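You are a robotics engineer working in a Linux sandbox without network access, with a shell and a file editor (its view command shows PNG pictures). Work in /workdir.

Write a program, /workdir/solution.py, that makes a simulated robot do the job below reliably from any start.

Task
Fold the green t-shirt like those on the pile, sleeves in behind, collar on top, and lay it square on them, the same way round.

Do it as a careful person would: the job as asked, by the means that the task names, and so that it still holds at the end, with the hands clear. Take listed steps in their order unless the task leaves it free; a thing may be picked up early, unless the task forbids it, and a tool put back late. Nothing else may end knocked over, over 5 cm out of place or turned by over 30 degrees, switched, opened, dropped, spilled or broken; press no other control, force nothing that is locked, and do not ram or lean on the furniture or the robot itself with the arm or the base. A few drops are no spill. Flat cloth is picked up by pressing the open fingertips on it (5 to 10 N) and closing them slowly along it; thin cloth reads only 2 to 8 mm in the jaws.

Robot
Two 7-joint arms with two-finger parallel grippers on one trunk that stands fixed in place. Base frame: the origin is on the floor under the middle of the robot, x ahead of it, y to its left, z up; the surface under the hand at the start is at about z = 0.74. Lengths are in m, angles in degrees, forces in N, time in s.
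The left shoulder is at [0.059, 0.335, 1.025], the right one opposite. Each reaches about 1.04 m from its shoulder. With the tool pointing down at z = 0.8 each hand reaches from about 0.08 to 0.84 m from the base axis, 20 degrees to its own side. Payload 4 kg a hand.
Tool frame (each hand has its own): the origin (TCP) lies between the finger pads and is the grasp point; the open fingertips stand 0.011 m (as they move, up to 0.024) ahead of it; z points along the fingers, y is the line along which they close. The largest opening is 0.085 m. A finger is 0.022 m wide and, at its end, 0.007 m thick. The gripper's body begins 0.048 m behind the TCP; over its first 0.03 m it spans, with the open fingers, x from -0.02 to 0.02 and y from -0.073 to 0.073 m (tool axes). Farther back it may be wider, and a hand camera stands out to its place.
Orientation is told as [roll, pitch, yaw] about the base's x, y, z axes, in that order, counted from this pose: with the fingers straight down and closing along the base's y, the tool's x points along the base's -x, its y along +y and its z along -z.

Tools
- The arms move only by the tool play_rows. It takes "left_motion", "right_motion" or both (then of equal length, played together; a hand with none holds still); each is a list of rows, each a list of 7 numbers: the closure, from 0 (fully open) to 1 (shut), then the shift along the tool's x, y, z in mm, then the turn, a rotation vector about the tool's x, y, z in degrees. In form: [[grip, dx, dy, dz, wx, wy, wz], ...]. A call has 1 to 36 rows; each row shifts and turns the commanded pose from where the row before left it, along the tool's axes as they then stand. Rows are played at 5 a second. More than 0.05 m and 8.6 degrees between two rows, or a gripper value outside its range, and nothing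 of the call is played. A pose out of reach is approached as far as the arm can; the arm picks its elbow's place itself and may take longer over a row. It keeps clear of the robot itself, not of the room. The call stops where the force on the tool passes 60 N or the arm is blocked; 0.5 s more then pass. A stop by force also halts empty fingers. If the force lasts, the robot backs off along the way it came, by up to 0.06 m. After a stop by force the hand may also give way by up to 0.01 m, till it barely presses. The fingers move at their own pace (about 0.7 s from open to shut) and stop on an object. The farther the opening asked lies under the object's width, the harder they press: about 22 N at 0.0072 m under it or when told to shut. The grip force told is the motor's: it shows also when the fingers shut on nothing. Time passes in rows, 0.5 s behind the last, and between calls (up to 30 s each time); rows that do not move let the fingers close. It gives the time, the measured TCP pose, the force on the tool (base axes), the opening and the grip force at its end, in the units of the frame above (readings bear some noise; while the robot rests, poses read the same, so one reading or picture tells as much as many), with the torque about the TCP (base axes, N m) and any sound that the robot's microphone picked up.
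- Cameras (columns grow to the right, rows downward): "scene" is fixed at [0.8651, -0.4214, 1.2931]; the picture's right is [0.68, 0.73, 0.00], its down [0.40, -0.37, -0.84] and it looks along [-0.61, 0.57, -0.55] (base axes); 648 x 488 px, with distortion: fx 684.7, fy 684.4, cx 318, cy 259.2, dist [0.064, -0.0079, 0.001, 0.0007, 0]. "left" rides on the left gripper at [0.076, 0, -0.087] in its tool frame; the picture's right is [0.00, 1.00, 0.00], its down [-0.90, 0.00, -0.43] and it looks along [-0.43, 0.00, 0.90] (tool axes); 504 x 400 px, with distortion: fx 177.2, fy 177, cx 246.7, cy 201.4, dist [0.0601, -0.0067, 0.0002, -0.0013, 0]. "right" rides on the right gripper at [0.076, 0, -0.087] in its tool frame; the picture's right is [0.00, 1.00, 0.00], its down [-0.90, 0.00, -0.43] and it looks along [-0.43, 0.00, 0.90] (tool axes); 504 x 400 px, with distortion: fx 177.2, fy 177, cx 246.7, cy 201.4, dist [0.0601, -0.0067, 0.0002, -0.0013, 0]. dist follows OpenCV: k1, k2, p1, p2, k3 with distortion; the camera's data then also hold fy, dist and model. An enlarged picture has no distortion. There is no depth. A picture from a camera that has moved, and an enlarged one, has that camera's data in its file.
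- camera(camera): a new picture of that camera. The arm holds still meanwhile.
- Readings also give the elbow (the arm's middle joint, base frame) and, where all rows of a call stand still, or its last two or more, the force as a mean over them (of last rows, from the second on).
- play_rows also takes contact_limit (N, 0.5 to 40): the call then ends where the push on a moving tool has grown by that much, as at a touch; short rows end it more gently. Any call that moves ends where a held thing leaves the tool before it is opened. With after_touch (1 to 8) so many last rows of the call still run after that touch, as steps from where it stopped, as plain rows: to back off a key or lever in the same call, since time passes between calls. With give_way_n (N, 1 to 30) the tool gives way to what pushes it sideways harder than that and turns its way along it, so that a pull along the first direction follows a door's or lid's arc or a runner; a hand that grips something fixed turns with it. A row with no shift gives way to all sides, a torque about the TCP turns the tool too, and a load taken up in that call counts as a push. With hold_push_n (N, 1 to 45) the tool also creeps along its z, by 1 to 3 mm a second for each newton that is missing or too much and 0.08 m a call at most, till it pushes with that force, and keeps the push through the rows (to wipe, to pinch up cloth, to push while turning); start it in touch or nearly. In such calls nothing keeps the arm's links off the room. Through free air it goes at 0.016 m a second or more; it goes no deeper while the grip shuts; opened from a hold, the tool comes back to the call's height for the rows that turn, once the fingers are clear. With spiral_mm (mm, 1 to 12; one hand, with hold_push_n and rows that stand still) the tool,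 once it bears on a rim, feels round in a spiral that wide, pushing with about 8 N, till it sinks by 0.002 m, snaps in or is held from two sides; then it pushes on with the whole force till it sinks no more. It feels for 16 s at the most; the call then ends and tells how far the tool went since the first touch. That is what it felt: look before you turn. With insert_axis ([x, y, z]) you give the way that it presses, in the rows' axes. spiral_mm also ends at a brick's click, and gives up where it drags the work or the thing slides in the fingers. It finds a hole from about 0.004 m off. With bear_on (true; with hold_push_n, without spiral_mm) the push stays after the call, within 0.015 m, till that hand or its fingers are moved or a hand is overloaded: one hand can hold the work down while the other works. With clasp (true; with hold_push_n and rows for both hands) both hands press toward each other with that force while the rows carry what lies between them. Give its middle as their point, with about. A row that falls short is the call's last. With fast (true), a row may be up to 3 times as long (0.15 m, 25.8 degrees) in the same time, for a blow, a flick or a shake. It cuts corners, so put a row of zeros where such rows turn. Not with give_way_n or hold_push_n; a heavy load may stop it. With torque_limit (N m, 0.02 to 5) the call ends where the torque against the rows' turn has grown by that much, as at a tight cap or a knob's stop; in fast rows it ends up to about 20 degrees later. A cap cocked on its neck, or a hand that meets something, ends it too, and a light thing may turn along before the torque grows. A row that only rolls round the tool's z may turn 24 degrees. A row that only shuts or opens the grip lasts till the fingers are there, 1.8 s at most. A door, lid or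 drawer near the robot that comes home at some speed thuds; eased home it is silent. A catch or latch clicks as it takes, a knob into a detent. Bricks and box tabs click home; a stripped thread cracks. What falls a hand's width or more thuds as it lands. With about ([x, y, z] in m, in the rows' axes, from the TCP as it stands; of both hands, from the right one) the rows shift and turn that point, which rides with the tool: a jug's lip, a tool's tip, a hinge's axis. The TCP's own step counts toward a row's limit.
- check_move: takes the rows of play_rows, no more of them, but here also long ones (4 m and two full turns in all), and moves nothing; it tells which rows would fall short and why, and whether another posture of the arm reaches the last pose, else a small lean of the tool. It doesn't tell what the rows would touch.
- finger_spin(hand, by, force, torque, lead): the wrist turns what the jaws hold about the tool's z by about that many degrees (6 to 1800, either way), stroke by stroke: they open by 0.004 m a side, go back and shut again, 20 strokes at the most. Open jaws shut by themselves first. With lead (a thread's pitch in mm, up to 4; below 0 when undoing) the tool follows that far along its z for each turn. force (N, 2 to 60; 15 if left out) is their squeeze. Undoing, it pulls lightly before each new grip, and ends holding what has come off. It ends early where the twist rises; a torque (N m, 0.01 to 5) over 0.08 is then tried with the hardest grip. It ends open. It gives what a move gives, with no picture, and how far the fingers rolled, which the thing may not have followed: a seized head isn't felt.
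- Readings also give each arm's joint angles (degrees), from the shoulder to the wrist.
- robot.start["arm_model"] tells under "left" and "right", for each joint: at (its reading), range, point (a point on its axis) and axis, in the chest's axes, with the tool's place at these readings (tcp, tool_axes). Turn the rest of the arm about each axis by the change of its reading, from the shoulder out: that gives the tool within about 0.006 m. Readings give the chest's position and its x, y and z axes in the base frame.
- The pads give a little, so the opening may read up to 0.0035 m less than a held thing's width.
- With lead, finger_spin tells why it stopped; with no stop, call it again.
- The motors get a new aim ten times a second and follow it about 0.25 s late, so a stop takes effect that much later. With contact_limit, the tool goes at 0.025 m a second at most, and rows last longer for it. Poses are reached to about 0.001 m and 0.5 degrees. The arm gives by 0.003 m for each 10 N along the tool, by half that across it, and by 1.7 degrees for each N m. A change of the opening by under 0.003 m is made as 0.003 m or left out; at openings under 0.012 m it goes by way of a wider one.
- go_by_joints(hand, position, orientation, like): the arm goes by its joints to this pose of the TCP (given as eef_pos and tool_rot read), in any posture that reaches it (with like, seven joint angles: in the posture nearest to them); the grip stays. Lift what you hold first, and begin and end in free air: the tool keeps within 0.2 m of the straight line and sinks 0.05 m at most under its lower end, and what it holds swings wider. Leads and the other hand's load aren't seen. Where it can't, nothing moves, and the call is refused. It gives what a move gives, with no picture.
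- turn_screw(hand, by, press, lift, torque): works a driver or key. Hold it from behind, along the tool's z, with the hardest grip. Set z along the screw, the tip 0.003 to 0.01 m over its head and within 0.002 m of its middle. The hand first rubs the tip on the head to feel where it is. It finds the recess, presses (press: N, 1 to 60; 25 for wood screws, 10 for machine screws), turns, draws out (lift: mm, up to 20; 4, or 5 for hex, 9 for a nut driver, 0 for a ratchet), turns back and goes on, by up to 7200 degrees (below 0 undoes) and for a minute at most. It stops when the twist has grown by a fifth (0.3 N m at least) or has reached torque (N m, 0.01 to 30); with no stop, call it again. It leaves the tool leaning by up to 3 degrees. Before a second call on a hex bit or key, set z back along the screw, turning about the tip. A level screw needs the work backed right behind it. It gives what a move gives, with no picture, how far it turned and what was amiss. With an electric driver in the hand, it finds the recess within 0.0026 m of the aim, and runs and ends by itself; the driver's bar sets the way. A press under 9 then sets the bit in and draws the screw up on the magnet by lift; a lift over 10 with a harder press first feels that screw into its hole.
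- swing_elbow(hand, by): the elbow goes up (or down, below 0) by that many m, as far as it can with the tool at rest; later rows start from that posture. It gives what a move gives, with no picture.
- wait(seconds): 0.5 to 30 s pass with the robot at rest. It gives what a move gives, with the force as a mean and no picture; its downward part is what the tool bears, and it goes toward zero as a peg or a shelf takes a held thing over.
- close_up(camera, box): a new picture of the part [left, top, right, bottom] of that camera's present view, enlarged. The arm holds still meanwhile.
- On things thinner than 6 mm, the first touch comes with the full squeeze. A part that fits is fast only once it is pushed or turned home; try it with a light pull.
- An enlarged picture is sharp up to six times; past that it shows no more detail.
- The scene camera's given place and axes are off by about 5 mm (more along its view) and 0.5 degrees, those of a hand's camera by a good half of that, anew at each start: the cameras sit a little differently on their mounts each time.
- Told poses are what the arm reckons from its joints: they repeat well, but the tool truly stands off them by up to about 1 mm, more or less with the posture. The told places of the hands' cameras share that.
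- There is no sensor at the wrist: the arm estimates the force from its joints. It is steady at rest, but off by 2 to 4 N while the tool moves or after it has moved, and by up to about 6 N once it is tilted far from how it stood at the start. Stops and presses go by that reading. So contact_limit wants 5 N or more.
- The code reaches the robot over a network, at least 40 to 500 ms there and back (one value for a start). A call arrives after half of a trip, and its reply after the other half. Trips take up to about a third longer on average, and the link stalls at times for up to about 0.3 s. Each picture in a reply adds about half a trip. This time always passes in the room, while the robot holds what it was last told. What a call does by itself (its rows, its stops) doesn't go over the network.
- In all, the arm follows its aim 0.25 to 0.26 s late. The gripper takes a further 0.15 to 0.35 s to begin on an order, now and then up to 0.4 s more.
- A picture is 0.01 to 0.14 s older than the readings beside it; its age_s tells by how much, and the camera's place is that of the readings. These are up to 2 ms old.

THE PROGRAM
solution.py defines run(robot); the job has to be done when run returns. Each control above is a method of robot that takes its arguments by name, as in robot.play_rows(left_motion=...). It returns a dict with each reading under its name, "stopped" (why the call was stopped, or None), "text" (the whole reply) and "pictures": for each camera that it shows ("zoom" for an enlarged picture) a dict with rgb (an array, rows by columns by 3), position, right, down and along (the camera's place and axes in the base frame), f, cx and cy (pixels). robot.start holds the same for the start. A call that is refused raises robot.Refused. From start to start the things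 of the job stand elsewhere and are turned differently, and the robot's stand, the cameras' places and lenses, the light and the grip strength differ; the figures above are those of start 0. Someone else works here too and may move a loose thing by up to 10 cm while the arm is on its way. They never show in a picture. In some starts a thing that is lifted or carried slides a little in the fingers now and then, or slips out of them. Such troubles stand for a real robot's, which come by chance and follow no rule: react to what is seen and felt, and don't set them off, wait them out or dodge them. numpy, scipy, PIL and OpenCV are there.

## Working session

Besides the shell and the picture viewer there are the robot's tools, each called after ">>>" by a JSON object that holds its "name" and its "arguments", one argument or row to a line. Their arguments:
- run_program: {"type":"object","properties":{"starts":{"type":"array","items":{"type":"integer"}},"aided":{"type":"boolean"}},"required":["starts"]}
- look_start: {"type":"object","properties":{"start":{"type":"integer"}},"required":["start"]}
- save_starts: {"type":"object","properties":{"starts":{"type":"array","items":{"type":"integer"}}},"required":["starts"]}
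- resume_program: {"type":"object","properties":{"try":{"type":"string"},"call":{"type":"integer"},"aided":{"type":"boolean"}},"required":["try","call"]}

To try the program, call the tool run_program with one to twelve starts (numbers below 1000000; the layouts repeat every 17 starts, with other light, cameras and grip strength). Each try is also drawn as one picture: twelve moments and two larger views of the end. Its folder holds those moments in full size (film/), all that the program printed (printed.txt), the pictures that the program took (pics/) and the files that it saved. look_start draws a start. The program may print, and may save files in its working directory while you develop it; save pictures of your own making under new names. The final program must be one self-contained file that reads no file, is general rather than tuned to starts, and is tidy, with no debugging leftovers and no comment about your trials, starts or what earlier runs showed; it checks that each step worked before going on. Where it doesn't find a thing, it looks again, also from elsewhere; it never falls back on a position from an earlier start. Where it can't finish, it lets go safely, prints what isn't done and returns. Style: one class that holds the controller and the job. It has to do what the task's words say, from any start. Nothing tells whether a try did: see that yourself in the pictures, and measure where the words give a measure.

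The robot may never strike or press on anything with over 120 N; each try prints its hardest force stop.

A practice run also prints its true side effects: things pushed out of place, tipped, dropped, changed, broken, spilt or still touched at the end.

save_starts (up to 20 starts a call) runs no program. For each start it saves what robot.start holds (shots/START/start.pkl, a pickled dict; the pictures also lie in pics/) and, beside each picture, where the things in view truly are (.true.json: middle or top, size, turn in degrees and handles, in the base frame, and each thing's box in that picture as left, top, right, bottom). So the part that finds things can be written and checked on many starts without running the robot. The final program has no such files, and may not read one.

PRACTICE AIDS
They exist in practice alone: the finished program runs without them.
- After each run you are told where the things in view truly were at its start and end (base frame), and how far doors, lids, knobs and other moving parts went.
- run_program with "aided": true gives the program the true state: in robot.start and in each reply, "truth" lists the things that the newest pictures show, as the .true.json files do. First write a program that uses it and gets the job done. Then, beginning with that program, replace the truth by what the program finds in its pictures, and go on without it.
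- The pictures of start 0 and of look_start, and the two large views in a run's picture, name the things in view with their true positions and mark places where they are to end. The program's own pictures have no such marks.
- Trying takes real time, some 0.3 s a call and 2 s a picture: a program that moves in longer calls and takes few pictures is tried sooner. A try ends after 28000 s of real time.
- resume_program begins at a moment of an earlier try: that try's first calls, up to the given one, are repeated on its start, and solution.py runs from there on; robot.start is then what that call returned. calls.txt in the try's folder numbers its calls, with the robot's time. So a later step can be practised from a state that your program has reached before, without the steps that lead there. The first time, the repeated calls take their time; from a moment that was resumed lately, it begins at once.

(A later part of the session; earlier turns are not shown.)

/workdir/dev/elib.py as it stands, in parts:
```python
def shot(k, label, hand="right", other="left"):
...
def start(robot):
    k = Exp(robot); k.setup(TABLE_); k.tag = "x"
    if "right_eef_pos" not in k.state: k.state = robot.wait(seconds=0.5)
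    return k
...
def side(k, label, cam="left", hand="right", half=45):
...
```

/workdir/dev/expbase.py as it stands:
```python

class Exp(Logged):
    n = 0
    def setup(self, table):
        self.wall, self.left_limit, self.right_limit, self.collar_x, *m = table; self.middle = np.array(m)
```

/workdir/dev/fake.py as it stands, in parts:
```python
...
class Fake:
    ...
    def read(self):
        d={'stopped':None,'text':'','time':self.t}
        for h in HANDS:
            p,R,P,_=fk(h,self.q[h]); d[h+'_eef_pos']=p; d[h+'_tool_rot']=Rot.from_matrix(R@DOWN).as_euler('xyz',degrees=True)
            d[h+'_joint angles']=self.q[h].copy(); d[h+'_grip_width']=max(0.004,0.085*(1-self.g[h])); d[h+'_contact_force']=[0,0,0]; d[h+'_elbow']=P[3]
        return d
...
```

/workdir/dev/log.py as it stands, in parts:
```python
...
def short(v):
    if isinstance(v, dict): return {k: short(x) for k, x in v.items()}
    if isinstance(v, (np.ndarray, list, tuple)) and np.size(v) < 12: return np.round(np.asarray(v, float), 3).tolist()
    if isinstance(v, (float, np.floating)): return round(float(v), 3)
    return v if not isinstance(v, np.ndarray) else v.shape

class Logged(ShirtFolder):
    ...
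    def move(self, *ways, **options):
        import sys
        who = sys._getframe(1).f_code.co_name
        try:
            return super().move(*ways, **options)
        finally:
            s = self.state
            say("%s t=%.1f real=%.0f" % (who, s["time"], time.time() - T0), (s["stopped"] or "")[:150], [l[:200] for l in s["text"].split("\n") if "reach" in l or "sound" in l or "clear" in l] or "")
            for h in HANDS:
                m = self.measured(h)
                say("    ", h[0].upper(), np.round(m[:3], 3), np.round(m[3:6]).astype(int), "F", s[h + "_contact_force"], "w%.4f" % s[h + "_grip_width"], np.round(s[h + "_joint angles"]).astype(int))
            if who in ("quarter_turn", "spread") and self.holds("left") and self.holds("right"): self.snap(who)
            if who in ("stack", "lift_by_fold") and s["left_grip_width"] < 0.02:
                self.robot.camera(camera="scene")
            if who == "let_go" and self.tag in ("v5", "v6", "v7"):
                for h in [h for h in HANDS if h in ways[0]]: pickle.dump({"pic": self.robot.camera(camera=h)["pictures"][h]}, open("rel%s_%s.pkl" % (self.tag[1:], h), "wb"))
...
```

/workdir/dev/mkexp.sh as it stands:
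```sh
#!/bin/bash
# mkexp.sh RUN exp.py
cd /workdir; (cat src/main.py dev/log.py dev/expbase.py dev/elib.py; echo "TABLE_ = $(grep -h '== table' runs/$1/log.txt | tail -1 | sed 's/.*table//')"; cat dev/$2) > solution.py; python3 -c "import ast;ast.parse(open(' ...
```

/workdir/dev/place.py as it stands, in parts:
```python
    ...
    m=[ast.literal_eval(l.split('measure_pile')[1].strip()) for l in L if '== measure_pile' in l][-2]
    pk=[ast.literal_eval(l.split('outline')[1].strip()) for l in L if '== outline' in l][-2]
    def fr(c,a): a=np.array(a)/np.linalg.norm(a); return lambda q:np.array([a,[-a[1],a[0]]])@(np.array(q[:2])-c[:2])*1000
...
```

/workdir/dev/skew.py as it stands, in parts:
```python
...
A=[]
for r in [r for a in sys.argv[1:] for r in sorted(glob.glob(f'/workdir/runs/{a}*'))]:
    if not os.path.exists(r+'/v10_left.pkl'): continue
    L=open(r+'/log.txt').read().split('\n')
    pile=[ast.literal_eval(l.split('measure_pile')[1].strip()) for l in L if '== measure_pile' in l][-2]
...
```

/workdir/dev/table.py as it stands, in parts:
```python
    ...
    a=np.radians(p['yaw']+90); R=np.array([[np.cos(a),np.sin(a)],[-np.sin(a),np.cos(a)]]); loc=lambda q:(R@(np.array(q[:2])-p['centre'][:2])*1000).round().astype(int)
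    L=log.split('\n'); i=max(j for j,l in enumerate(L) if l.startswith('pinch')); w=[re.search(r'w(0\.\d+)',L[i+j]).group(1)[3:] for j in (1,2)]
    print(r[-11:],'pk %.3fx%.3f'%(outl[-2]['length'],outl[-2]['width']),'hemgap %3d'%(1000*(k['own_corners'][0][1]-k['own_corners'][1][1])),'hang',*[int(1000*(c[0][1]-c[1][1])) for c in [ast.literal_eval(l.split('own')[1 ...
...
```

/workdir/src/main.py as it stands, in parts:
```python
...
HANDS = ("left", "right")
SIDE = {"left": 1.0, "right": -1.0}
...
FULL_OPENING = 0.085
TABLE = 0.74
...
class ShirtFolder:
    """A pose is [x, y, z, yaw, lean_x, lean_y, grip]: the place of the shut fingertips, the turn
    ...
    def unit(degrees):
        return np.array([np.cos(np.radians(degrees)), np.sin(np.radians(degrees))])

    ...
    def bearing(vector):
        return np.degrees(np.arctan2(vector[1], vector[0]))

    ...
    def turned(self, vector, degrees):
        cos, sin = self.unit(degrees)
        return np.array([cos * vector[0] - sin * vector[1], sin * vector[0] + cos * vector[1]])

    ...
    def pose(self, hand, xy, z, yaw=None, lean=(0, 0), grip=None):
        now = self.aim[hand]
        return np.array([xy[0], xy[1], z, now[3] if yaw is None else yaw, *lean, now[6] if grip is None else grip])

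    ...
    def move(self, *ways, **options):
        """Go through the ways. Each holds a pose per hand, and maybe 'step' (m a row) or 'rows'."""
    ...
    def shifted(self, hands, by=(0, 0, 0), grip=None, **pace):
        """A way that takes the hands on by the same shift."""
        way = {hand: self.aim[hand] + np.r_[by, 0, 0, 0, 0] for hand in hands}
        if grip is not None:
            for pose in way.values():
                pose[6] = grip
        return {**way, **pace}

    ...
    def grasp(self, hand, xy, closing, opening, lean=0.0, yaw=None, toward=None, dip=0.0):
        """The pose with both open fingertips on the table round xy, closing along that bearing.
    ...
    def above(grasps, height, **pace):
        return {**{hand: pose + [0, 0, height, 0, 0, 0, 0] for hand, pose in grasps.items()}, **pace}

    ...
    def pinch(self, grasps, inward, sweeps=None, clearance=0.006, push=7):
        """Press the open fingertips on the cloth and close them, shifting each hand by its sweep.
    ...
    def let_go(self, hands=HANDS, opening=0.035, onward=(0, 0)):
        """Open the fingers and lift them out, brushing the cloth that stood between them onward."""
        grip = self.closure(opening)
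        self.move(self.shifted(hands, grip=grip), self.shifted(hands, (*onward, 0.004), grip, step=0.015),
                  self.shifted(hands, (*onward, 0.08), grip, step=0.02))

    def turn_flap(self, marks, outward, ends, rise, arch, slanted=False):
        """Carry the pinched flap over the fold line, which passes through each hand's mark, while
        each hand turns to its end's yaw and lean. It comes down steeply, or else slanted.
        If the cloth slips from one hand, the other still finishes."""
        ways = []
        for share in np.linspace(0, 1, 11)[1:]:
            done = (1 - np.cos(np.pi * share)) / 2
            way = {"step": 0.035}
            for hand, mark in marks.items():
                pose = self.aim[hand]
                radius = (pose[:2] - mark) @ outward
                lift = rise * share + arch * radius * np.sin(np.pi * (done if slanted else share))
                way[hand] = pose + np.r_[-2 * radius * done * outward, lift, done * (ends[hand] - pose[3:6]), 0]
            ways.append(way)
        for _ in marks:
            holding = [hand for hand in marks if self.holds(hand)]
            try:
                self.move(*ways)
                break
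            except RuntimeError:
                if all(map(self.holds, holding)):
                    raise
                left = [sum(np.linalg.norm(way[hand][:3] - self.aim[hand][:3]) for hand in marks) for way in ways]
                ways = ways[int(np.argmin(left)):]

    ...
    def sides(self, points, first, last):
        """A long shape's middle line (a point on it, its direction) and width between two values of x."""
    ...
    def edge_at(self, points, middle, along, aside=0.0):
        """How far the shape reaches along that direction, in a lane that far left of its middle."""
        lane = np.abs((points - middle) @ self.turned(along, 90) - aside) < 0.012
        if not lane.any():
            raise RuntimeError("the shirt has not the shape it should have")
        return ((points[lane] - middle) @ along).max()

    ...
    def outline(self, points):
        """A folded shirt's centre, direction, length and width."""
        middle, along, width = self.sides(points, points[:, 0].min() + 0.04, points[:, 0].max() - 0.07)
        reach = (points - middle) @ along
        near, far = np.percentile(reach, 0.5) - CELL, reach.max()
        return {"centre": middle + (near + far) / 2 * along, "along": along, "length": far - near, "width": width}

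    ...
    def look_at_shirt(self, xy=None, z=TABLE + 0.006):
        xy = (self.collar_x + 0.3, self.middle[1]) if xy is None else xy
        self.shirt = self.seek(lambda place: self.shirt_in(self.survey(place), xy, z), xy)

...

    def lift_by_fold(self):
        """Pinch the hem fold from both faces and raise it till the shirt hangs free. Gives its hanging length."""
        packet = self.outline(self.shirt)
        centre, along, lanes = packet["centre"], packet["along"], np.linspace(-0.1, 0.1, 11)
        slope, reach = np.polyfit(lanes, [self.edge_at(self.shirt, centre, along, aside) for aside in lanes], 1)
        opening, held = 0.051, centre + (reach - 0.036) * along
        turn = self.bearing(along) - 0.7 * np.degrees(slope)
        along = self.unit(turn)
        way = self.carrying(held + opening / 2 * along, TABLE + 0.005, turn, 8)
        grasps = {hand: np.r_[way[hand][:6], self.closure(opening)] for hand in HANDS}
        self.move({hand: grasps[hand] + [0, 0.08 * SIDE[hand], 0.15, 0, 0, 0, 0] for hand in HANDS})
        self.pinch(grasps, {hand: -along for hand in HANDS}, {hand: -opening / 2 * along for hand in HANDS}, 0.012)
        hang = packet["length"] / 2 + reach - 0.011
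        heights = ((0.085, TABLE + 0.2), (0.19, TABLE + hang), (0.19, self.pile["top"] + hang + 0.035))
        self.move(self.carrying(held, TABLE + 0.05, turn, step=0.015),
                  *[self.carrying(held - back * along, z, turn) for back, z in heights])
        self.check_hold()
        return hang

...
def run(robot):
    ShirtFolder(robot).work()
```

View /workdir/pics/t.png

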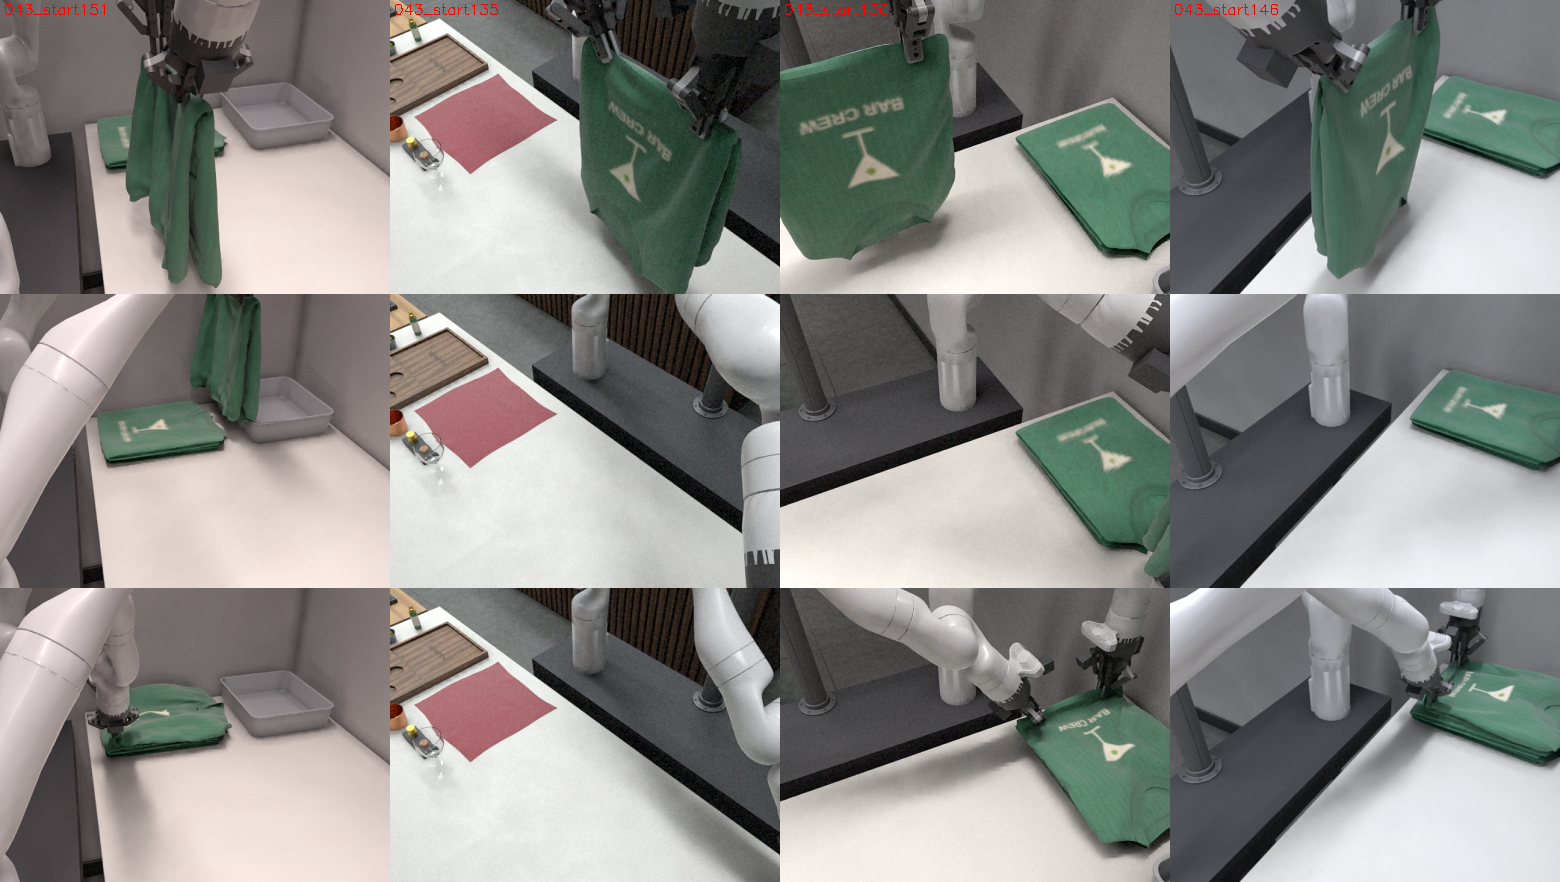

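```bash
cd /workdir && cat > dev/grips.py <<'E'
import sys,glob,re,subprocess
sk={l.split()[0]:l for l in subprocess.run(['python3','/workdir/dev/skew.py',*sys.argv[1:]],capture_output=True,text=True).stdout.split('\n') if l}
for r in [r for a in sys.argv[1:] for r in sorted(glob.glob(f'/workdir/runs/{a}*'))]:
    L=open(r+'/log.txt').read().split('\n'); n=r.split('/')[-1].replace('start','')
    if n not in sk: continue
    i=[i for i,l in enumerate(L) if l.startswith('lift_by_fold')][-1]
    w=[float(re.search(r'w(0\.\d+)',L[i+d]).group(1))*1000 for d in (1,2)]
    j=[i for i,l in enumerate(L) if l.startswith('turn_flap')][-1]
    h=[float(re.search(r'w(0\.\d+)',L[j+d]).group(1))*1000 for d in (1,2)]
    o=[l for l in L[j:] if '== outline' in l][0]; wd=float(re.search(r"'width': ([\d.]+)",o).group(1))*1000
    s=sk[n]
    print(n,'hem %.1f %.1f'%tuple(h),'fold %.1f %.1f'%tuple(w),'w%d'%wd,s[s.index('fold'):s.index('tips')],s[s.index('len'):s.index('|',s.index('len'))],s[s.index('bowl'):])
E
python3 dev/grips.py 037 039 043
```

```text
037_106 hem 6.7 3.1 fold 7.6 7.6 w247 fold +30  len 332  bowl -14 txt -17 bx -7 sh 134 -142 far 171 near -192 len 364
037_107 hem 3.1 7.5 fold 7.1 7.1 w269 fold -48  len 334  bowl  -2 txt  -5 bx  1 sh 147 -136 far 181 near -184 len 365
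037_108 hem 8.1 5.9 fold 8.4 7.6 w274 fold -24  len 333  bowl  -3 txt  -5 bx -5 sh 140 -144 far 174 near -196 len 370
037_109 hem 6.5 8.0 fold 7.3 6.7 w276 fold  +8  len 318  bowl  -5 txt  -2 bx -9 sh 150 -150 far 169 near -176 len 346
037_110 hem 4.4 7.7 fold 6.8 6.8 w267 fold +21  len 326  bowl  +2 txt  +8 bx -4 sh 140 -144 far 178 near -185 len 363
037_111 hem 5.3 6.5 fold 6.0 7.3 w270 fold +12  len 325  bowl +10 txt +10 bx -5 sh 152 -140 far 183 near -176 len 360
037_112 hem 2.1 8.1 fold 8.1 7.5 w277 fold -47  len 343  bowl  +4 txt  +3 bx  4 sh 143 -143 far 191 near -194 len 385
037_113 hem 7.2 4.8 fold 6.0 7.2 w275 fold +37  len 324  bowl -12 txt  -5 bx -4 sh 133 -160 far 179 near -187 len 367
037_114 hem 3.6 6.5 fold 7.2 8.0 w278 fold -11  len 326  bowl  -5 txt  +0 bx -7 sh 142 -154 far 171 near -182 len 354
037_115 hem 7.2 7.9 fold 8.4 8.9 w270 fold +34  len 324  bowl -15 txt -10 bx -8 sh 134 -156 far 172 near -191 len 364
037_116 hem 7.6 7.9 fold 10.3 6.7 w270 fold -48  len 332  bowl  +9 txt  -1 bx -9 sh 159 -144 far 178 near -201 len 379
037_117 hem 6.8 6.4 fold 8.5 7.2 w280 fold -23  len 326  bowl  +2 txt  -5 bx  4 sh 152 -145 far 187 near -185 len 373
039_118 hem 5.2 4.4 fold 6.8 6.8 w272 fold  +1  len 329  bowl  -7 txt  -4 bx -9 sh 150 -147 far 179 near -189 len 368
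039_119 hem 7.7 6.8 fold 7.1 7.7 w268 fold +26  len 317  bowl  +1 txt  +0 bx-15 sh 151 -146 far 171 near -175 len 346
039_120 hem 3.6 7.2 fold 6.4 7.2 w268 fold +31  len 327  bowl  -1 txt  -3 bx  1 sh 154 -141 far 184 near -174 len 358
039_121 hem 6.3 7.0 fold 8.1 6.7 w260 fold  +8  len 323  bowl  +4 txt  +3 bx-11 sh 141 -137 far 169 near -188 len 358
039_125 hem 3.4 8.0 fold 7.2 7.2 w263 fold -23  len 333  bowl  +7 txt  +7 bx 10 sh 139 -147 far 194 near -179 len 374
039_126 hem 8.4 4.8 fold 6.5 6.7 w280 fold  +6  len 329  bowl  +0 txt  -1 bx 18 sh 159 -140 far 193 near -178 len 372
039_127 hem 5.0 6.8 fold 7.9 6.8 w272 fold  -8  len 330  bowl  -2 txt  +1 bx -1 sh 140 -144 far 172 near -192 len 364
039_129 hem 2.2 6.5 fold 7.9 6.5 w258 fold -40  len 337  bowl  -7 txt -10 bx  3 sh 135 -159 far 186 near -182 len 368
039_131 hem 6.6 7.4 fold 8.2 7.0 w266 fold  +6  len 322  bowl  +4 txt  +1 bx-13 sh 135 -145 far 170 near -181 len 352
039_132 hem 7.2 4.5 fold 6.9 6.3 w206 fold -26  len 347  bowl  +1 txt  -5 bx 53 sh 137 -134 far 215 near -190 len 406
039_133 hem 6.0 3.6 fold 8.0 7.7 w269 fold  -9  len 322  bowl  -8 txt  +0 bx -1 sh 133 -158 far 175 near -177 len 353
039_134 hem 3.5 5.9 fold 5.1 7.3 w266 fold -32  len 327  bowl  -7 txt  -6 bx  0 sh 132 -163 far 172 near -180 len 352
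043_135 hem 1.9 6.5 fold 7.9 5.3 w273 fold -66  len 351  bowl  -8 txt  -4 bx 13 sh 158 -159 far 197 near -188 len 385
043_138 hem 4.3 7.2 fold 7.6 7.6 w274 fold -37  len 327  bowl  +6 txt  +2 bx -1 sh 153 -153 far 183 near -193 len 376
043_140 hem 6.8 7.5 fold 6.8 6.8 w277 fold  +0  len 325  bowl  -2 txt  +0 bx  0 sh 148 -152 far 175 near -175 len 351
043_143 hem 7.2 7.2 fold 6.5 7.6 w274 fold +19  len 324  bowl  -2 txt  +2 bx  0 sh 148 -142 far 182 near -180 len 363
043_146 hem 5.2 6.4 fold 7.2 7.2 w278 fold -10  len 325  bowl  -5 txt  -2 bx -4 sh 148 -144 far 175 near -181 len 357
043_147 hem 6.9 7.9 fold 7.6 9.9 w270 fold +45  len 325  bowl +10 txt +11 bx-13 sh 149 -148 far 168 near -184 len 353
043_148 hem 7.3 7.3 fold 8.1 7.6 w270 fold  +3  len 324  bowl  -7 txt  -8 bx-10 sh 138 -150 far 171 near -184 len 356
043_149 hem 4.9 6.8 fold 7.2 7.6 w276 fold -37  len 334  bowl -13 txt  -8 bx -3 sh 139 -149 far 172 near -184 len 357
043_150 hem 4.3 6.6 fold 8.2 6.2 w272 fold +19  len 336  bowl -18 txt -16 bx  5 sh 134 -166 far 185 near -179 len 365
043_151 hem 4.4 7.1 fold 3.7 7.5 w282 fold +14  len 328  bowl  -6 txt  +7 bx  5 sh 170 -158 far 197 near -175 len 373
043_152 hem 4.5 8.1 fold 7.3 7.6 w276 fold -25  len 318  bowl  -4 txt  -1 bx-16 sh 144 -159 far 169 near -182 len 351
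043_153 hem 3.7 4.8 fold 6.5 6.8 w270 fold  -2  len 325  bowl -21 txt -12 bx -4 sh 138 -155 far 177 near -190 len 368
```

```bash
cd /workdir && cat dev/hemc.py; for r in 043_start135 043_start151 037_start112 039_start129 037_start107 039_start125 043_start143; do echo $r; awk '/^pinch/{a=$0; getline b; getline c; P[++n]=b"\n"c} /^turn_flap/{H=P[n]; getline b; getline c; T=b"\n"c} END{print H; print T; print P[n]}' runs/$r/log.txt | sed 's/\[[^][]*\]$//'; done
```

```text
import sys; sys.path[:0]=['/workdir/src','/workdir/dev']
from sleeves import *
for r in sorted(glob.glob('/workdir/runs/02[23]*')):
    if not os.path.exists(r+'/v6_right.pkl'): continue
    h,_=shape(r,'v3'); span=np.linalg.norm(k.corner(h,(-.7,1))-k.corner(h,(.7,1))); s='%s span %3d'%(r[-11:].replace('start',''),1000*span)
    for i,side in enumerate((1,-1)):
        a,t=shape(r,f'v{4+i}'); c=a[:,0].min(); m,al,w=k.sides(a,c+.32,c+.54); out=k.turned(al,90*side)
        if i==0: s+=' len %3d w %3d'%(1000*np.ptp(a@al),1000*w)
        end=k.edge_at(a,m,al,side*(w/2-.025)); loc=k.edge_at(a,m+(end-.03)*al,out,0)
        tip=k.corner(a,out+al)-m
        b,_=shape(r,f'v{5+i}'); mid=m+(0 if i==0 else (w0-.276)/4)*k.turned(al,90); w0=w
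        u=(b-mid)@al; v=(b-mid)@out-.138; u-=u.min()
        s+=' | loc%+3d diag%+3d%+3d out %+3d %+3d'%(1000*(loc-w/2),1000*(tip@al-end),1000*(tip@out-w/2),1000*v[u<.25].max(),1000*v[u>.45].max())
    print(s)
043_start135
     L [0.897 0.117 0.754] [135  26 -39] F [-0.8, -0.4, 1.3] w0.0019 
     R [0.89  0.003 0.753] [-134   25   41] F [-3.5, 1.2, 2.0] w0.0065 
     L [0.339 0.159 0.771] [ 80  -8 -38] F [1.5, 0.3, 0.6] w0.0019 
     R [0.328 0.048 0.768] [-80  -8  38] F [-0.9, 1.3, -1.1] w0.0065 
     L [0.583 0.165 0.749] [82 -8  1] F [-0.6, -0.9, 3.8] w0.0084 
     R [0.563 0.007 0.754] [-100   -1   39] F [0.8, 2.9, 8.5] w0.0053 
043_start151
     L [ 0.869 -0.096  0.753] [136  26 -38] F [-1.5, -1.2, 3.5] w0.0048 
     R [ 0.871 -0.21   0.751] [-134   22   34] F [-1.0, 1.6, 1.3] w0.0075 
     L [ 0.313 -0.105  0.769] [ 80  -8 -37] F [1.6, 0.0, 0.2] w0.0044 
     R [ 0.315 -0.219  0.767] [-80  -8  38] F [-2.1, 2.8, -2.7] w0.0071 
     L [ 0.54  -0.076  0.751] [90 -8  0] F [1.0, -0.8, 1.2] w0.0037 
     R [ 0.541 -0.238  0.752] [-92  -7  38] F [-1.5, 0.3, 8.0] w0.0085 
037_start112
     L [0.892 0.101 0.755] [135  24 -39] F [1.1, 1.0, 1.5] w0.0021 
     R [ 0.876 -0.011  0.751] [-130   25   40] F [-2.2, 0.7, 1.4] w0.0171 
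     L [0.367 0.151 0.771] [ 80  -8 -38] F [-0.7, -1.0, -1.1] w0.0021 
     R [0.362 0.036 0.772] [-80  -8  38] F [-1.6, -0.4, -0.1] w0.0081 
     L [0.576 0.159 0.75 ] [85 -8  1] F [0.5, -1.6, 3.6] w0.0087 
     R [ 0.562 -0.002  0.755] [-97  -4  39] F [-4.1, 1.9, 7.0] w0.0081 
039_start129
     L [0.885 0.116 0.755] [133  24 -39] F [1.6, 1.1, 4.2] w0.0022 
     R [ 0.867 -0.004  0.755] [-132   23   37] F [-2.4, -0.4, 0.8] w0.0068 
     L [0.352 0.179 0.77 ] [ 80  -8 -38] F [2.5, -0.7, 0.4] w0.0022 
     R [0.343 0.058 0.774] [-80  -8  38] F [-1.7, -0.4, 0.8] w0.0065 
     L [0.57  0.182 0.751] [84 -8  1] F [2.0, -0.5, 4.6] w0.0083 
     R [0.552 0.018 0.755] [-99  -2  39] F [-0.5, 0.1, 2.2] w0.0068 
037_start107
     L [ 0.893 -0.025  0.755] [138  27 -40] F [-0.9, 0.3, 2.6] w0.0041 
     R [ 0.891 -0.141  0.749] [-137   23   36] F [1.5, -2.6, 2.2] w0.0235 
     L [ 0.371 -0.003  0.774] [ 80  -8 -38] F [0.2, -0.4, 3.1] w0.0031 
     R [ 0.363 -0.119  0.766] [-80  -8  38] F [-0.3, 0.1, -0.2] w0.0075 
     L [0.563 0.016 0.75 ] [90 -8  0] F [-2.6, 0.8, 5.9] w0.0075 
     R [ 0.568 -0.146  0.753] [-92  -7  38] F [1.8, 0.1, 4.8] w0.0071 
039_start125
     L [ 0.899 -0.008  0.756] [141  26 -36] F [-1.1, -4.4, 5.5] w0.0034 
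     R [ 0.884 -0.12   0.756] [-134   23   39] F [-1.6, 1.4, 6.2] w0.0087 
     L [0.43  0.03  0.768] [ 80  -8 -37] F [0.3, -1.0, -0.9] w0.0034 
     R [ 0.429 -0.088  0.774] [-80  -8  38] F [0.5, -1.5, 1.7] w0.0080 
     L [0.616 0.041 0.75 ] [84 -8  0] F [1.8, -0.3, 3.6] w0.0072 
     R [ 0.597 -0.124  0.755] [-99  -3  39] F [-1.0, 1.4, 3.3] w0.0072 
043_start143
     L [ 0.936 -0.099  0.757] [144  42 -40] F [-0.1, 2.6, 3.6] w0.0080 
     R [ 0.932 -0.219  0.754] [-146   33   32] F [-1.4, -0.6, 2.0] w0.0076 
     L [ 0.439 -0.09   0.776] [ 80  -8 -38] F [0.3, 0.0, -0.1] w0.0072 
     R [ 0.439 -0.209  0.772] [-80  -8  38] F [0.1, 1.6, 1.6] w0.0072 
     L [ 0.63  -0.074  0.751] [88 -4 -3] F [1.4, -1.7, 4.3] w0.0065 
     R [ 0.625 -0.235  0.752] [-94  -5  38] F [-0.8, 1.3, 4.7] w0.0080 
```

```bash
cd /workdir && grep -n "t=" runs/043_start135/log.txt | sed -n '38,62p' | cut -c1-60; sed -n '84,104p' runs/043_start135/calls.txt; grep "== measure_pile\|== table" runs/043_start135/log.txt; cat dev/e30.py
```

```text
148:pinch t=166.5 real=1121  
151:pinch t=168.9 real=1148  
154:turn_flap t=173.2 real=1210  
157:let_go t=175.2 real=1239  
160:fold_flap t=177.5 real=1273  
163:survey t=180.6 real=1316  
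170:draw_in t=186.2 real=1395  
173:survey t=187.1 real=1405  
180:draw_in t=188.9 real=1428  
183:survey t=189.9 real=1439  
190:let_go t=192.1 real=1466  
193:fold_flap t=193.5 real=1471  
196:survey t=197.8 real=1480  
200:fold_hem t=205.2 real=1496  
203:pinch t=206.8 real=1507  
206:pinch t=209.5 real=1548  
209:turn_flap t=215.0 real=1643  
212:let_go t=216.9 real=1664  
215:survey t=219.9 real=1669  
220:picture_over t=225.5 real=1677  
224:picture_over t=227.8 real=1680  
231:lift_by_fold t=231.7 real=1685  
234:pinch t=234.1 real=1699  
237:pinch t=236.6 real=1738  
240:lift_by_fold t=240.0 real=1799  
84 192.1 s play_rows
85 192.2 s camera
86 193.5 s play_rows
87 197.8 s play_rows
88 201.6 s go_by_joints
89 201.7 s camera
90 201.9 s camera
91 205.2 s play_rows
92 206.8 s play_rows
93 209.5 s play_rows
94 215.0 s play_rows
95 216.9 s play_rows
96 217.0 s camera
97 217.2 s camera
98 219.9 s play_rows
99 221.9 s go_by_joints
100 222.0 s camera
101 222.2 s camera
102 225.5 s play_rows
103 225.6 s camera
104 227.8 s play_rows
  == table [0.95, 0.402, -0.26, 0.265, 0.53, 0.056]
  == measure_pile {'centre': [0.417, 0.537], 'along': [1.0, 0.005], 'length': 0.354, 'width': 0.276, 'top': 0.78}
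  == measure_pile {'centre': [0.417, 0.537], 'along': [1.0, 0.009], 'length': 0.353, 'width': 0.276, 'top': 0.781}
  == measure_pile {'centre': [0.423, 0.536], 'along': [1.0, 0.001], 'length': 0.374, 'width': 0.302, 'top': 0.809}
def shot(k, label, hand="right", other="left"):
    k.n += 1
    r = k.robot.camera(camera=hand)
    im = np.asarray(r["pictures"][hand]["rgb"])[130:330, 130:397, ::-1].astype("f4")
    im = np.ascontiguousarray(np.clip((im / np.percentile(im, 97)) ** .7 * 255, 0, 255).astype("u1"))
    im = cv2.resize(im, None, fx=2, fy=2, interpolation=cv2.INTER_CUBIC)
    cv2.putText(im, "%d %s" % (k.n, label), (5, 25), 0, 0.9, (0, 0, 255), 2)
    cv2.imwrite("snap%02d.png" % k.n, im)
    tr = r.get("truth") or []
    t = {t["name"]: t for t in (tr["things"] if isinstance(tr, dict) else tr)}.get("green t-shirt")

def start(robot):
    k = Exp(robot); k.setup(TABLE_); k.tag = "x"
    if "right_eef_pos" not in k.state: k.state = robot.wait(seconds=0.5)
    return k
def corner(k, hand="right"):
    tr = k.robot.camera(camera=hand).get("truth") or []
    t = {t["name"]: t for t in (tr["things"] if isinstance(tr, dict) else tr)}.get("green t-shirt")
    return np.array(t["own_corners"][3])
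def stuck(k, label, h=("right",)):
    a = corner(k); k.move(k.shifted(h, (0.0, 0.01, 0.045))); b = corner(k); shot(k, label)
    print("   ", label, "moved", np.round(b - a, 3))
    if b[2] - a[2] < 0.015: return False
    k.move(k.shifted(h, (0, -0.01, -0.045))); return True
def spun(k, d, h="right"): return {h: k.aim[h] + np.r_[0, 0, 0, d, 0, 0]}
def by(k, d, h="right", **p): return {h: k.aim[h] + np.array(d, float), **p}
def side(k, label, cam="left", hand="right", half=45):
    k.n += 1
    p = k.robot.camera(camera=cam)["pictures"][cam]
    d = k.measured(hand)[:3] + (0, 0, 0.005) - p["position"]; z = d @ p["along"]
    u, v = p["f"] * (d @ p["right"]) / z + p["cx"], p["f"] * (d @ p["down"]) / z + p["cy"]
    im = np.asarray(k.robot.close_up(camera=cam, box=[int(u - half * 4 / 3), int(v - half), int(u + half * 4 / 3), int(v + half)])["pictures"]["zoom"]["rgb"])[..., ::-1].astype("f4")
    im = np.ascontiguousarray(np.clip((im / np.percentile(im, 97)) ** .6 * 255, 0, 255).astype("u1"))
    cv2.putText(im, "%d %s" % (k.n, label), (5, 25), 0, 0.9, (0, 0, 255), 2)
    cv2.imwrite("snap%02d.png" % k.n, im)
def edges(k, label):
    m, al = np.array([0.692, 0.019]), np.array([0.995, -0.096]); out = k.turned(al, 90)
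    s = k.shirt_in([Logged.picture(k, "left")], m); c = m - 0.42 * al
    print(label, [int(1000 * (ShirtFolder.edge_at(k, s, c + d * al, out) - 0.139)) for d in (0.07, 0.11, 0.15, 0.19, 0.3, 0.4, 0.5)], corner(k, "left"))
```

```bash
cd /workdir && cat > dev/e50.py <<'E'
def hem_grasps(k, depth0=0.026, dip=0.01):
    self = k; strip = self.shirt
    middle, along, _ = self.sides(strip, strip[:, 0].min() + 0.08, strip[:, 0].max() - 0.06)
    E = [ShirtFolder.edge_at(self, strip, middle, along, aside) for aside in np.linspace(-0.1, 0.1, 11)]
    inside = min(self.edge_at(strip, middle, along, aside) for aside in np.linspace(-0.08, 0.08, 9)) - depth0
    inside = min(inside, self.wall - 0.051 - middle[0])
    print("edges R..L", [int(1000 * (e - inside)) for e in E], "wall", self.wall - middle[0] - inside)
    grasps, sweeps = {}, {}
    for hand in HANDS:
        held = middle + inside * along + 0.07 * SIDE[hand] * self.turned(along, 90)
        depth = min(self.edge_at(strip, middle, along, 0.09 * SIDE[hand]) - inside, self.wall - 0.028 - held[0])
        for askew in range(15, 60, 5):
            closing = self.bearing(along) + askew * SIDE[hand]
            opening = min((depth + 0.012) / self.unit(askew)[0], 0.075)
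            sweeps[hand] = -opening / 2 * self.unit(closing)
            grasps[hand] = self.grasp(hand, held - sweeps[hand], closing, opening, toward=closing - 90 * SIDE[hand], dip=dip)
            if np.linalg.norm(grasps[hand][4:6]) < 50:
                break
        print(hand, "askew", askew, "opening %.3f" % opening, "held", held.round(3), grasps[hand].round(3))
    return grasps, sweeps, middle, along
def run(robot):
    k = start(robot); k.pile = {"length": 0.354, "width": 0.276}
    k.look_at_shirt()
    g, sw, middle, along = hem_grasps(k)
    k.move({"right": k.pose("right", (0.8, 0.02), 0.80, -150, (25, 25), grip=1)})
    L = {"left": g["left"]}
    k.move(k.above(L, 0.12)); k.move(k.above(L, 0.05), k.above(L, 0.012, step=0.025))
    def look(t):
        side(k, t, "right", "left", 60); shot(k, t + " %.1f" % (1000 * k.state["left_grip_width"]), "left")
    look("down")
    k.move(k.shifted(L, rows=3), hold_push_n=9); look("press")
    g0 = k.aim["left"][6]
    for s in (0.5, 1.0):
        w = k.shifted(L, grip=g0 + s * (1 - g0), rows=2); w["left"][:2] += sw["left"] / 2
        k.move(w, hold_push_n=9); look("shut")
    k.move(k.shifted(L, (0, 0, 0.04))); look("up")
E
dev/mkexp.sh 043_start135 e50.py; cat dev/snaps.py
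```

```text
import sys,glob,cv2,numpy as np
fs=sorted(glob.glob(f'/workdir/runs/{sys.argv[1]}*/snap*.png')); cols=int(sys.argv[2]) if len(sys.argv)>2 else 5
if len(sys.argv)>3: fs=[fs[int(i)-1] for i in sys.argv[3:]]
W=1560//cols; ims=[cv2.resize(cv2.imread(f),(W,W*3//4),interpolation=cv2.INTER_AREA) for f in fs]
while len(ims)%cols: ims.append(ims[0]*0)
cv2.imwrite('/workdir/pics/t.png',np.vstack([np.hstack(ims[i:i+cols]) for i in range(0,len(ims),cols)]))
```

>>> {"name": "resume_program", "arguments": {
  "try": "043_start135",
  "call": 90,
  "aided": true
}}

```text
start 135: the program ran to its end; ended at 221 s after 25 calls; force stops 0; side effects: crew shirt is still touched; picture: runs/044_start135/film.png
truly, at the start (base frame, m): green t-shirt middle [0.404, 0.101, 0.753], its own corners (two of the hem, then the upper outer ends) [[0.599, -0.124, 0.742], [0.599, 0.296, 0.741], [0.279, 0.355, 0.752], [0.294, -0.132, 0.776]], the middle of its top edge [0.267, 0.111, 0.743], 45% lying open; small martini glass middle [0.567, -0.295, 0.796], turned 90.0 degrees; carafe stopper middle [0.56, -0.368, 0.758], turned 90.0 degrees; small holder middle [0.56, -0.396, 0.746], turned -90.0 degrees; folded green t-shirt middle [0.415, 0.533, 0.769], turned -89.0 degrees; atomiser cap middle [0.56, -0.422, 0.764], turned 90.0 degrees; folded green t-shirt middle [0.432, 0.538, 0.749], turned -92.0 degrees; napkin middle [0.378, -0.395, 0.74], its own corners [[0.245, -0.259, 0.741], [0.241, -0.519, 0.742], [0.504, -0.526, 0.741], [0.508, -0.266, 0.741]], 100% lying open; copper cup middle [0.567, -0.496, 0.761], turned 90.0 degrees
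truly, at the end (base frame, m): green t-shirt middle [0.575, 0.079, 0.75], its own corners (two of the hem, then the upper outer ends) [[0.84, 0.056, 0.746], [0.895, 0.051, 0.752], [0.439, 0.095, 0.771], [0.45, 0.094, 0.757]], the middle of its top edge [0.268, 0.102, 0.742], 50% lying open; small martini glass middle [0.567, -0.295, 0.796], turned 90.0 degrees; laundry basket middle [0.78, 0.54, 0.777], turned -90.0 degrees
edges R..L [29, 29, 26, 33, 36, 33, 29, 29, 29, 29, 21] wall 0.06557406319048725
left askew 50 opening 0.063 held [0.889 0.126] [  0.916   0.143   0.747 135.533  26.42  -38.751   0.26 ]
right askew 40 opening 0.055 held [ 0.878 -0.014] [ 9.03000e-01 -2.80000e-02  7.47000e-01 -1.34467e+02  2.50480e+01
  4.05710e+01  3.57000e-01]
```

```bash
cd /workdir && python3 dev/snaps.py 044 4
```

```text
(no output)
```

View /workdir/pics/t.png

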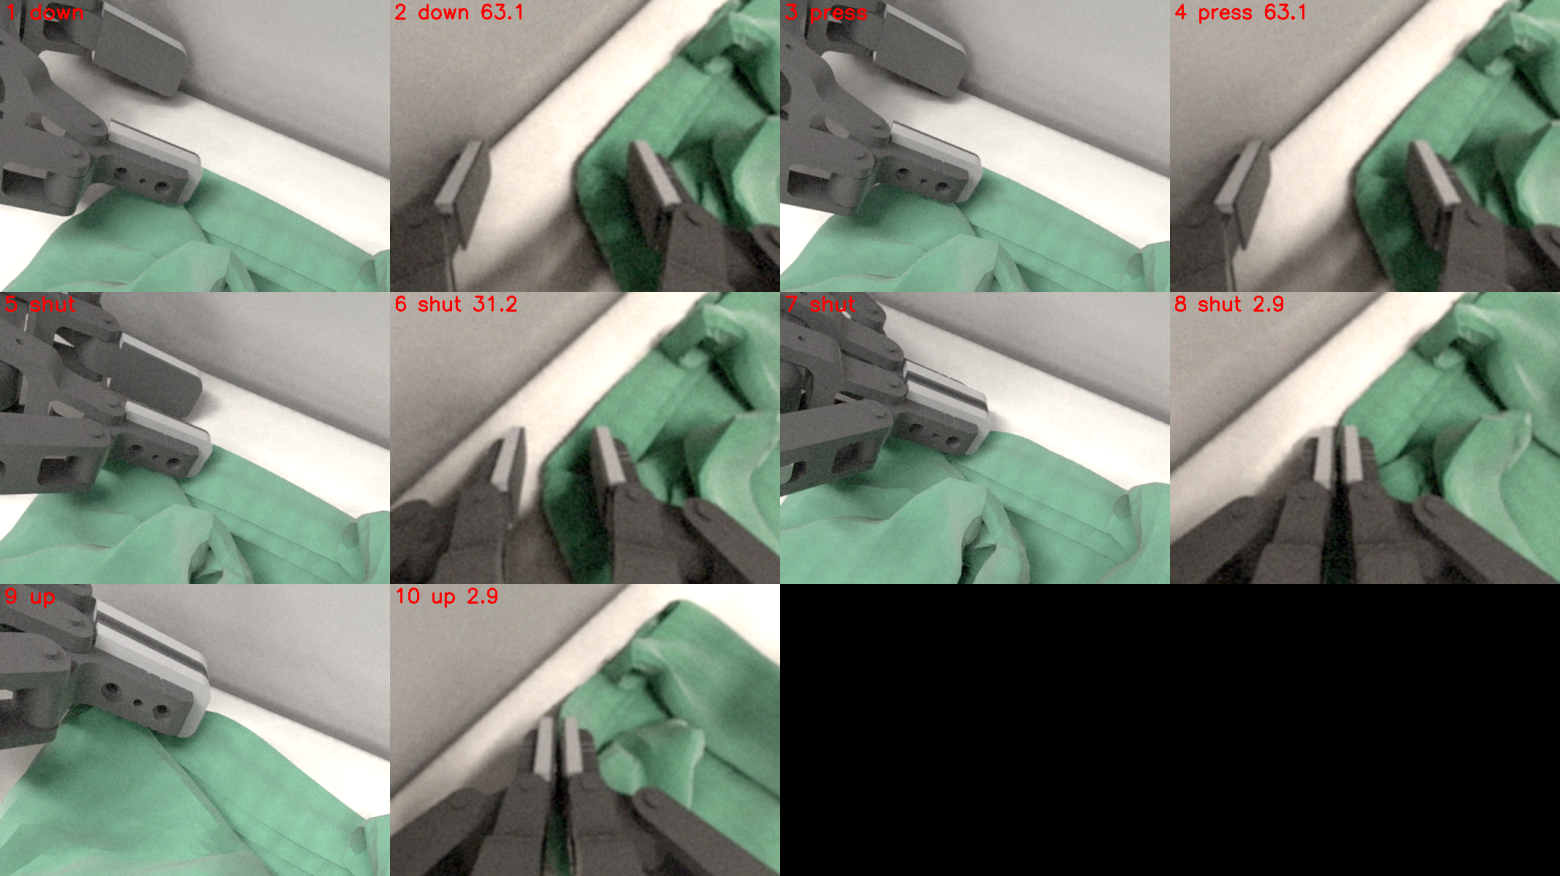

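```bash
cd /workdir && python3 dev/stages.py 043 v4:0.72:0.99:0.3:0.745 v5:0.72:0.99:0.3:0.75 v6:0.72:0.99:0.2:0.75
```

```text
(no output)
```

View /workdir/pics/o.png

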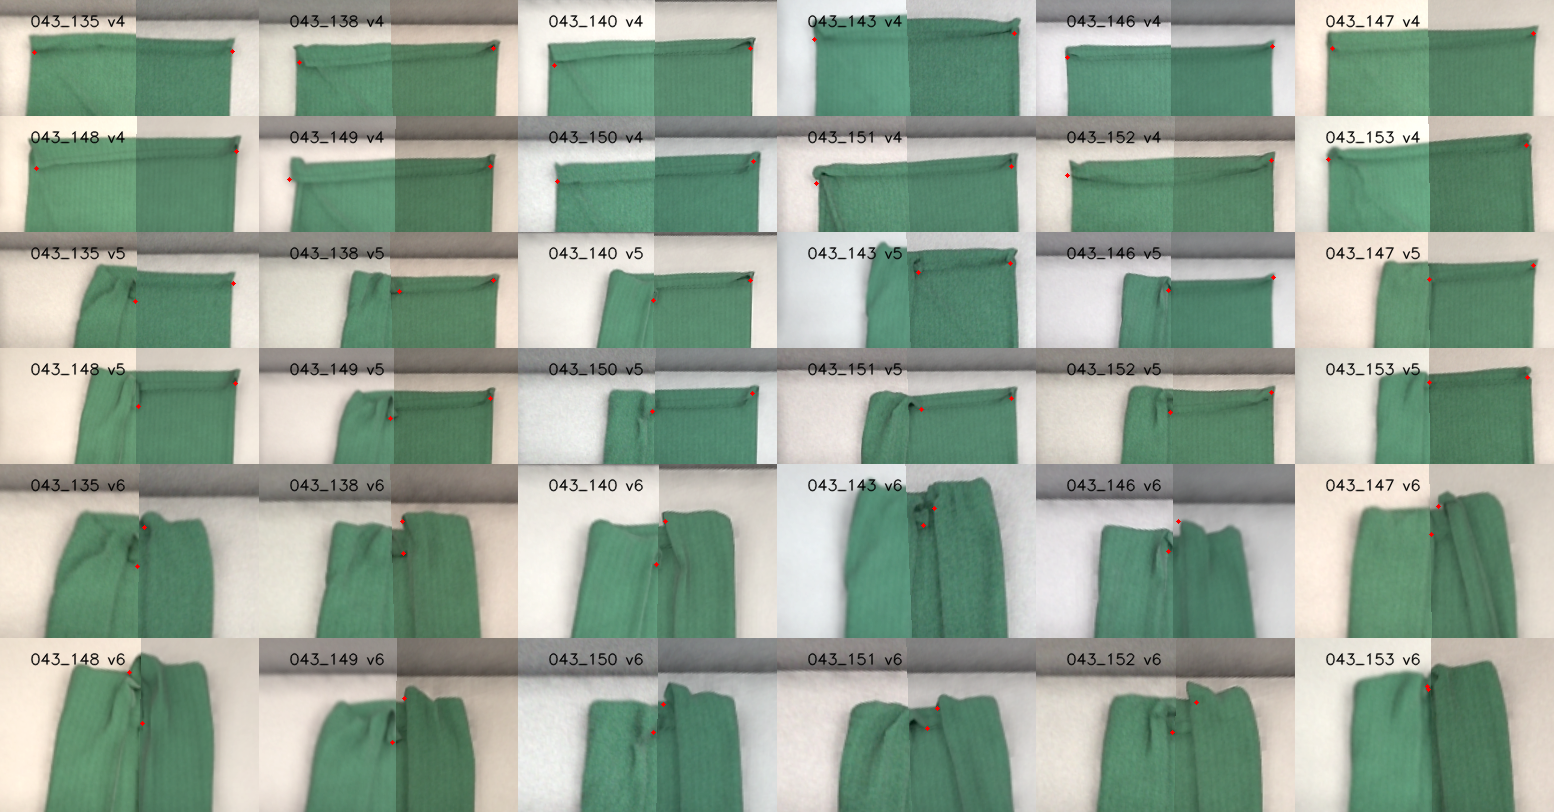

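```bash
cd /workdir && python3 - <<'E'
s=open('dev/e50.py').read()
s=s[:s.index('def run')].replace('depth0=0.026, dip=0.01','depth0=0.026, lane=0.07, dip=0.01').replace('0.07 * SIDE[hand] * self.turned','lane * SIDE[hand] * self.turned').replace('0.09 * SIDE[hand]','(lane + 0.02) * SIDE[hand]')
s+='''
def hem(k, **kw):
    self = k; k.look_at_shirt(); strip = k.shirt
    grasps, sweeps, middle, along = hem_grasps(k, **kw)
    self.move(self.above(grasps, 0.12))
    self.pinch(grasps, {hand: -along for hand in HANDS}, sweeps, 0.012, push=9)
    print("grips", [k.state[h + "_grip_width"] for h in HANDS])
    mark = middle + (((strip - middle) @ along).min() + self.pile["length"] + 0.003) * along
    ends = {hand: np.array([80 * SIDE[hand], -8, -38 * SIDE[hand]]) for hand in HANDS}
    self.turn_flap({hand: mark for hand in HANDS}, along, ends, 0.018, 0.55, slanted=True)
    print("grips", [k.state[h + "_grip_width"] for h in HANDS])
    self.let_go(opening=FULL_OPENING); k.tag = "v7"
    self.look_at_shirt((self.collar_x + 0.2, self.middle[1]), TABLE + 0.015)
    p = self.outline(self.shirt); lanes = np.linspace(-0.1, 0.1, 11)
    slope, reach = np.polyfit(lanes, [self.edge_at(self.shirt, p["centre"], p["along"], aside) for aside in lanes], 1)
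    print(short(p), "slope %.1f" % -np.degrees(slope))
'''
open('dev/hemlib.py','w').write(s)
open('dev/e51.py','w').write(s+'''
def run(robot):
    k = start(robot); k.pile = {"length": 0.354, "width": 0.276}
    hem(k, lane=0.052, depth0=0.03)
''')
E
dev/mkexp.sh 043_start135 e51.py
```

```text
(no output)
```

>>> {"name": "resume_program", "arguments": {
  "try": "043_start135",
  "call": 90,
  "aided": true
}}

```text
start 135: the program ran to its end; ended at 226 s after 12 calls; force stops 0; side effects: none; picture: runs/045_start135/film.png
truly, at the start (base frame, m): green t-shirt middle [0.404, 0.101, 0.753], its own corners (two of the hem, then the upper outer ends) [[0.599, -0.124, 0.742], [0.599, 0.296, 0.741], [0.279, 0.355, 0.752], [0.294, -0.132, 0.776]], the middle of its top edge [0.267, 0.111, 0.743], 45% lying open; small martini glass middle [0.567, -0.295, 0.796], turned 90.0 degrees; carafe stopper middle [0.56, -0.368, 0.758], turned 90.0 degrees; small holder middle [0.56, -0.396, 0.746], turned -90.0 degrees; folded green t-shirt middle [0.415, 0.533, 0.769], turned -89.0 degrees; atomiser cap middle [0.56, -0.422, 0.764], turned 90.0 degrees; folded green t-shirt middle [0.432, 0.538, 0.749], turned -92.0 degrees; napkin middle [0.378, -0.395, 0.74], its own corners [[0.245, -0.259, 0.741], [0.241, -0.519, 0.742], [0.504, -0.526, 0.741], [0.508, -0.266, 0.741]], 100% lying open; copper cup middle [0.567, -0.496, 0.761], turned 90.0 degrees
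truly, at the end (base frame, m): green t-shirt middle [0.452, 0.09, 0.754], its own corners (two of the hem, then the upper outer ends) [[0.452, 0.131, 0.77], [0.326, 0.094, 0.756], [0.412, 0.085, 0.767], [0.445, 0.093, 0.758]], the middle of its top edge [0.267, 0.104, 0.742], 28% lying open; small martini glass middle [0.567, -0.295, 0.796], turned 90.0 degrees
edges R..L [33, 33, 30, 36, 40, 37, 33, 33, 32, 32, 21] wall 0.06961187961690718
left askew 50 opening 0.070 held [0.884 0.108] [ 9.13000e-01  1.28000e-01  7.47000e-01  1.35568e+02  2.53110e+01
 -3.63190e+01  1.77000e-01]
right askew 40 opening 0.059 held [0.876 0.005] [ 9.02000e-01 -1.10000e-02  7.47000e-01 -1.34432e+02  2.51920e+01
  3.97210e+01  3.10000e-01]
grips [0.0029, 0.0067]
grips [0.0024, 0.0065]
{'centre': [0.445, 0.09], 'along': [0.999, -0.051], 'length': 0.351, 'width': 0.274} slope -8.4
```

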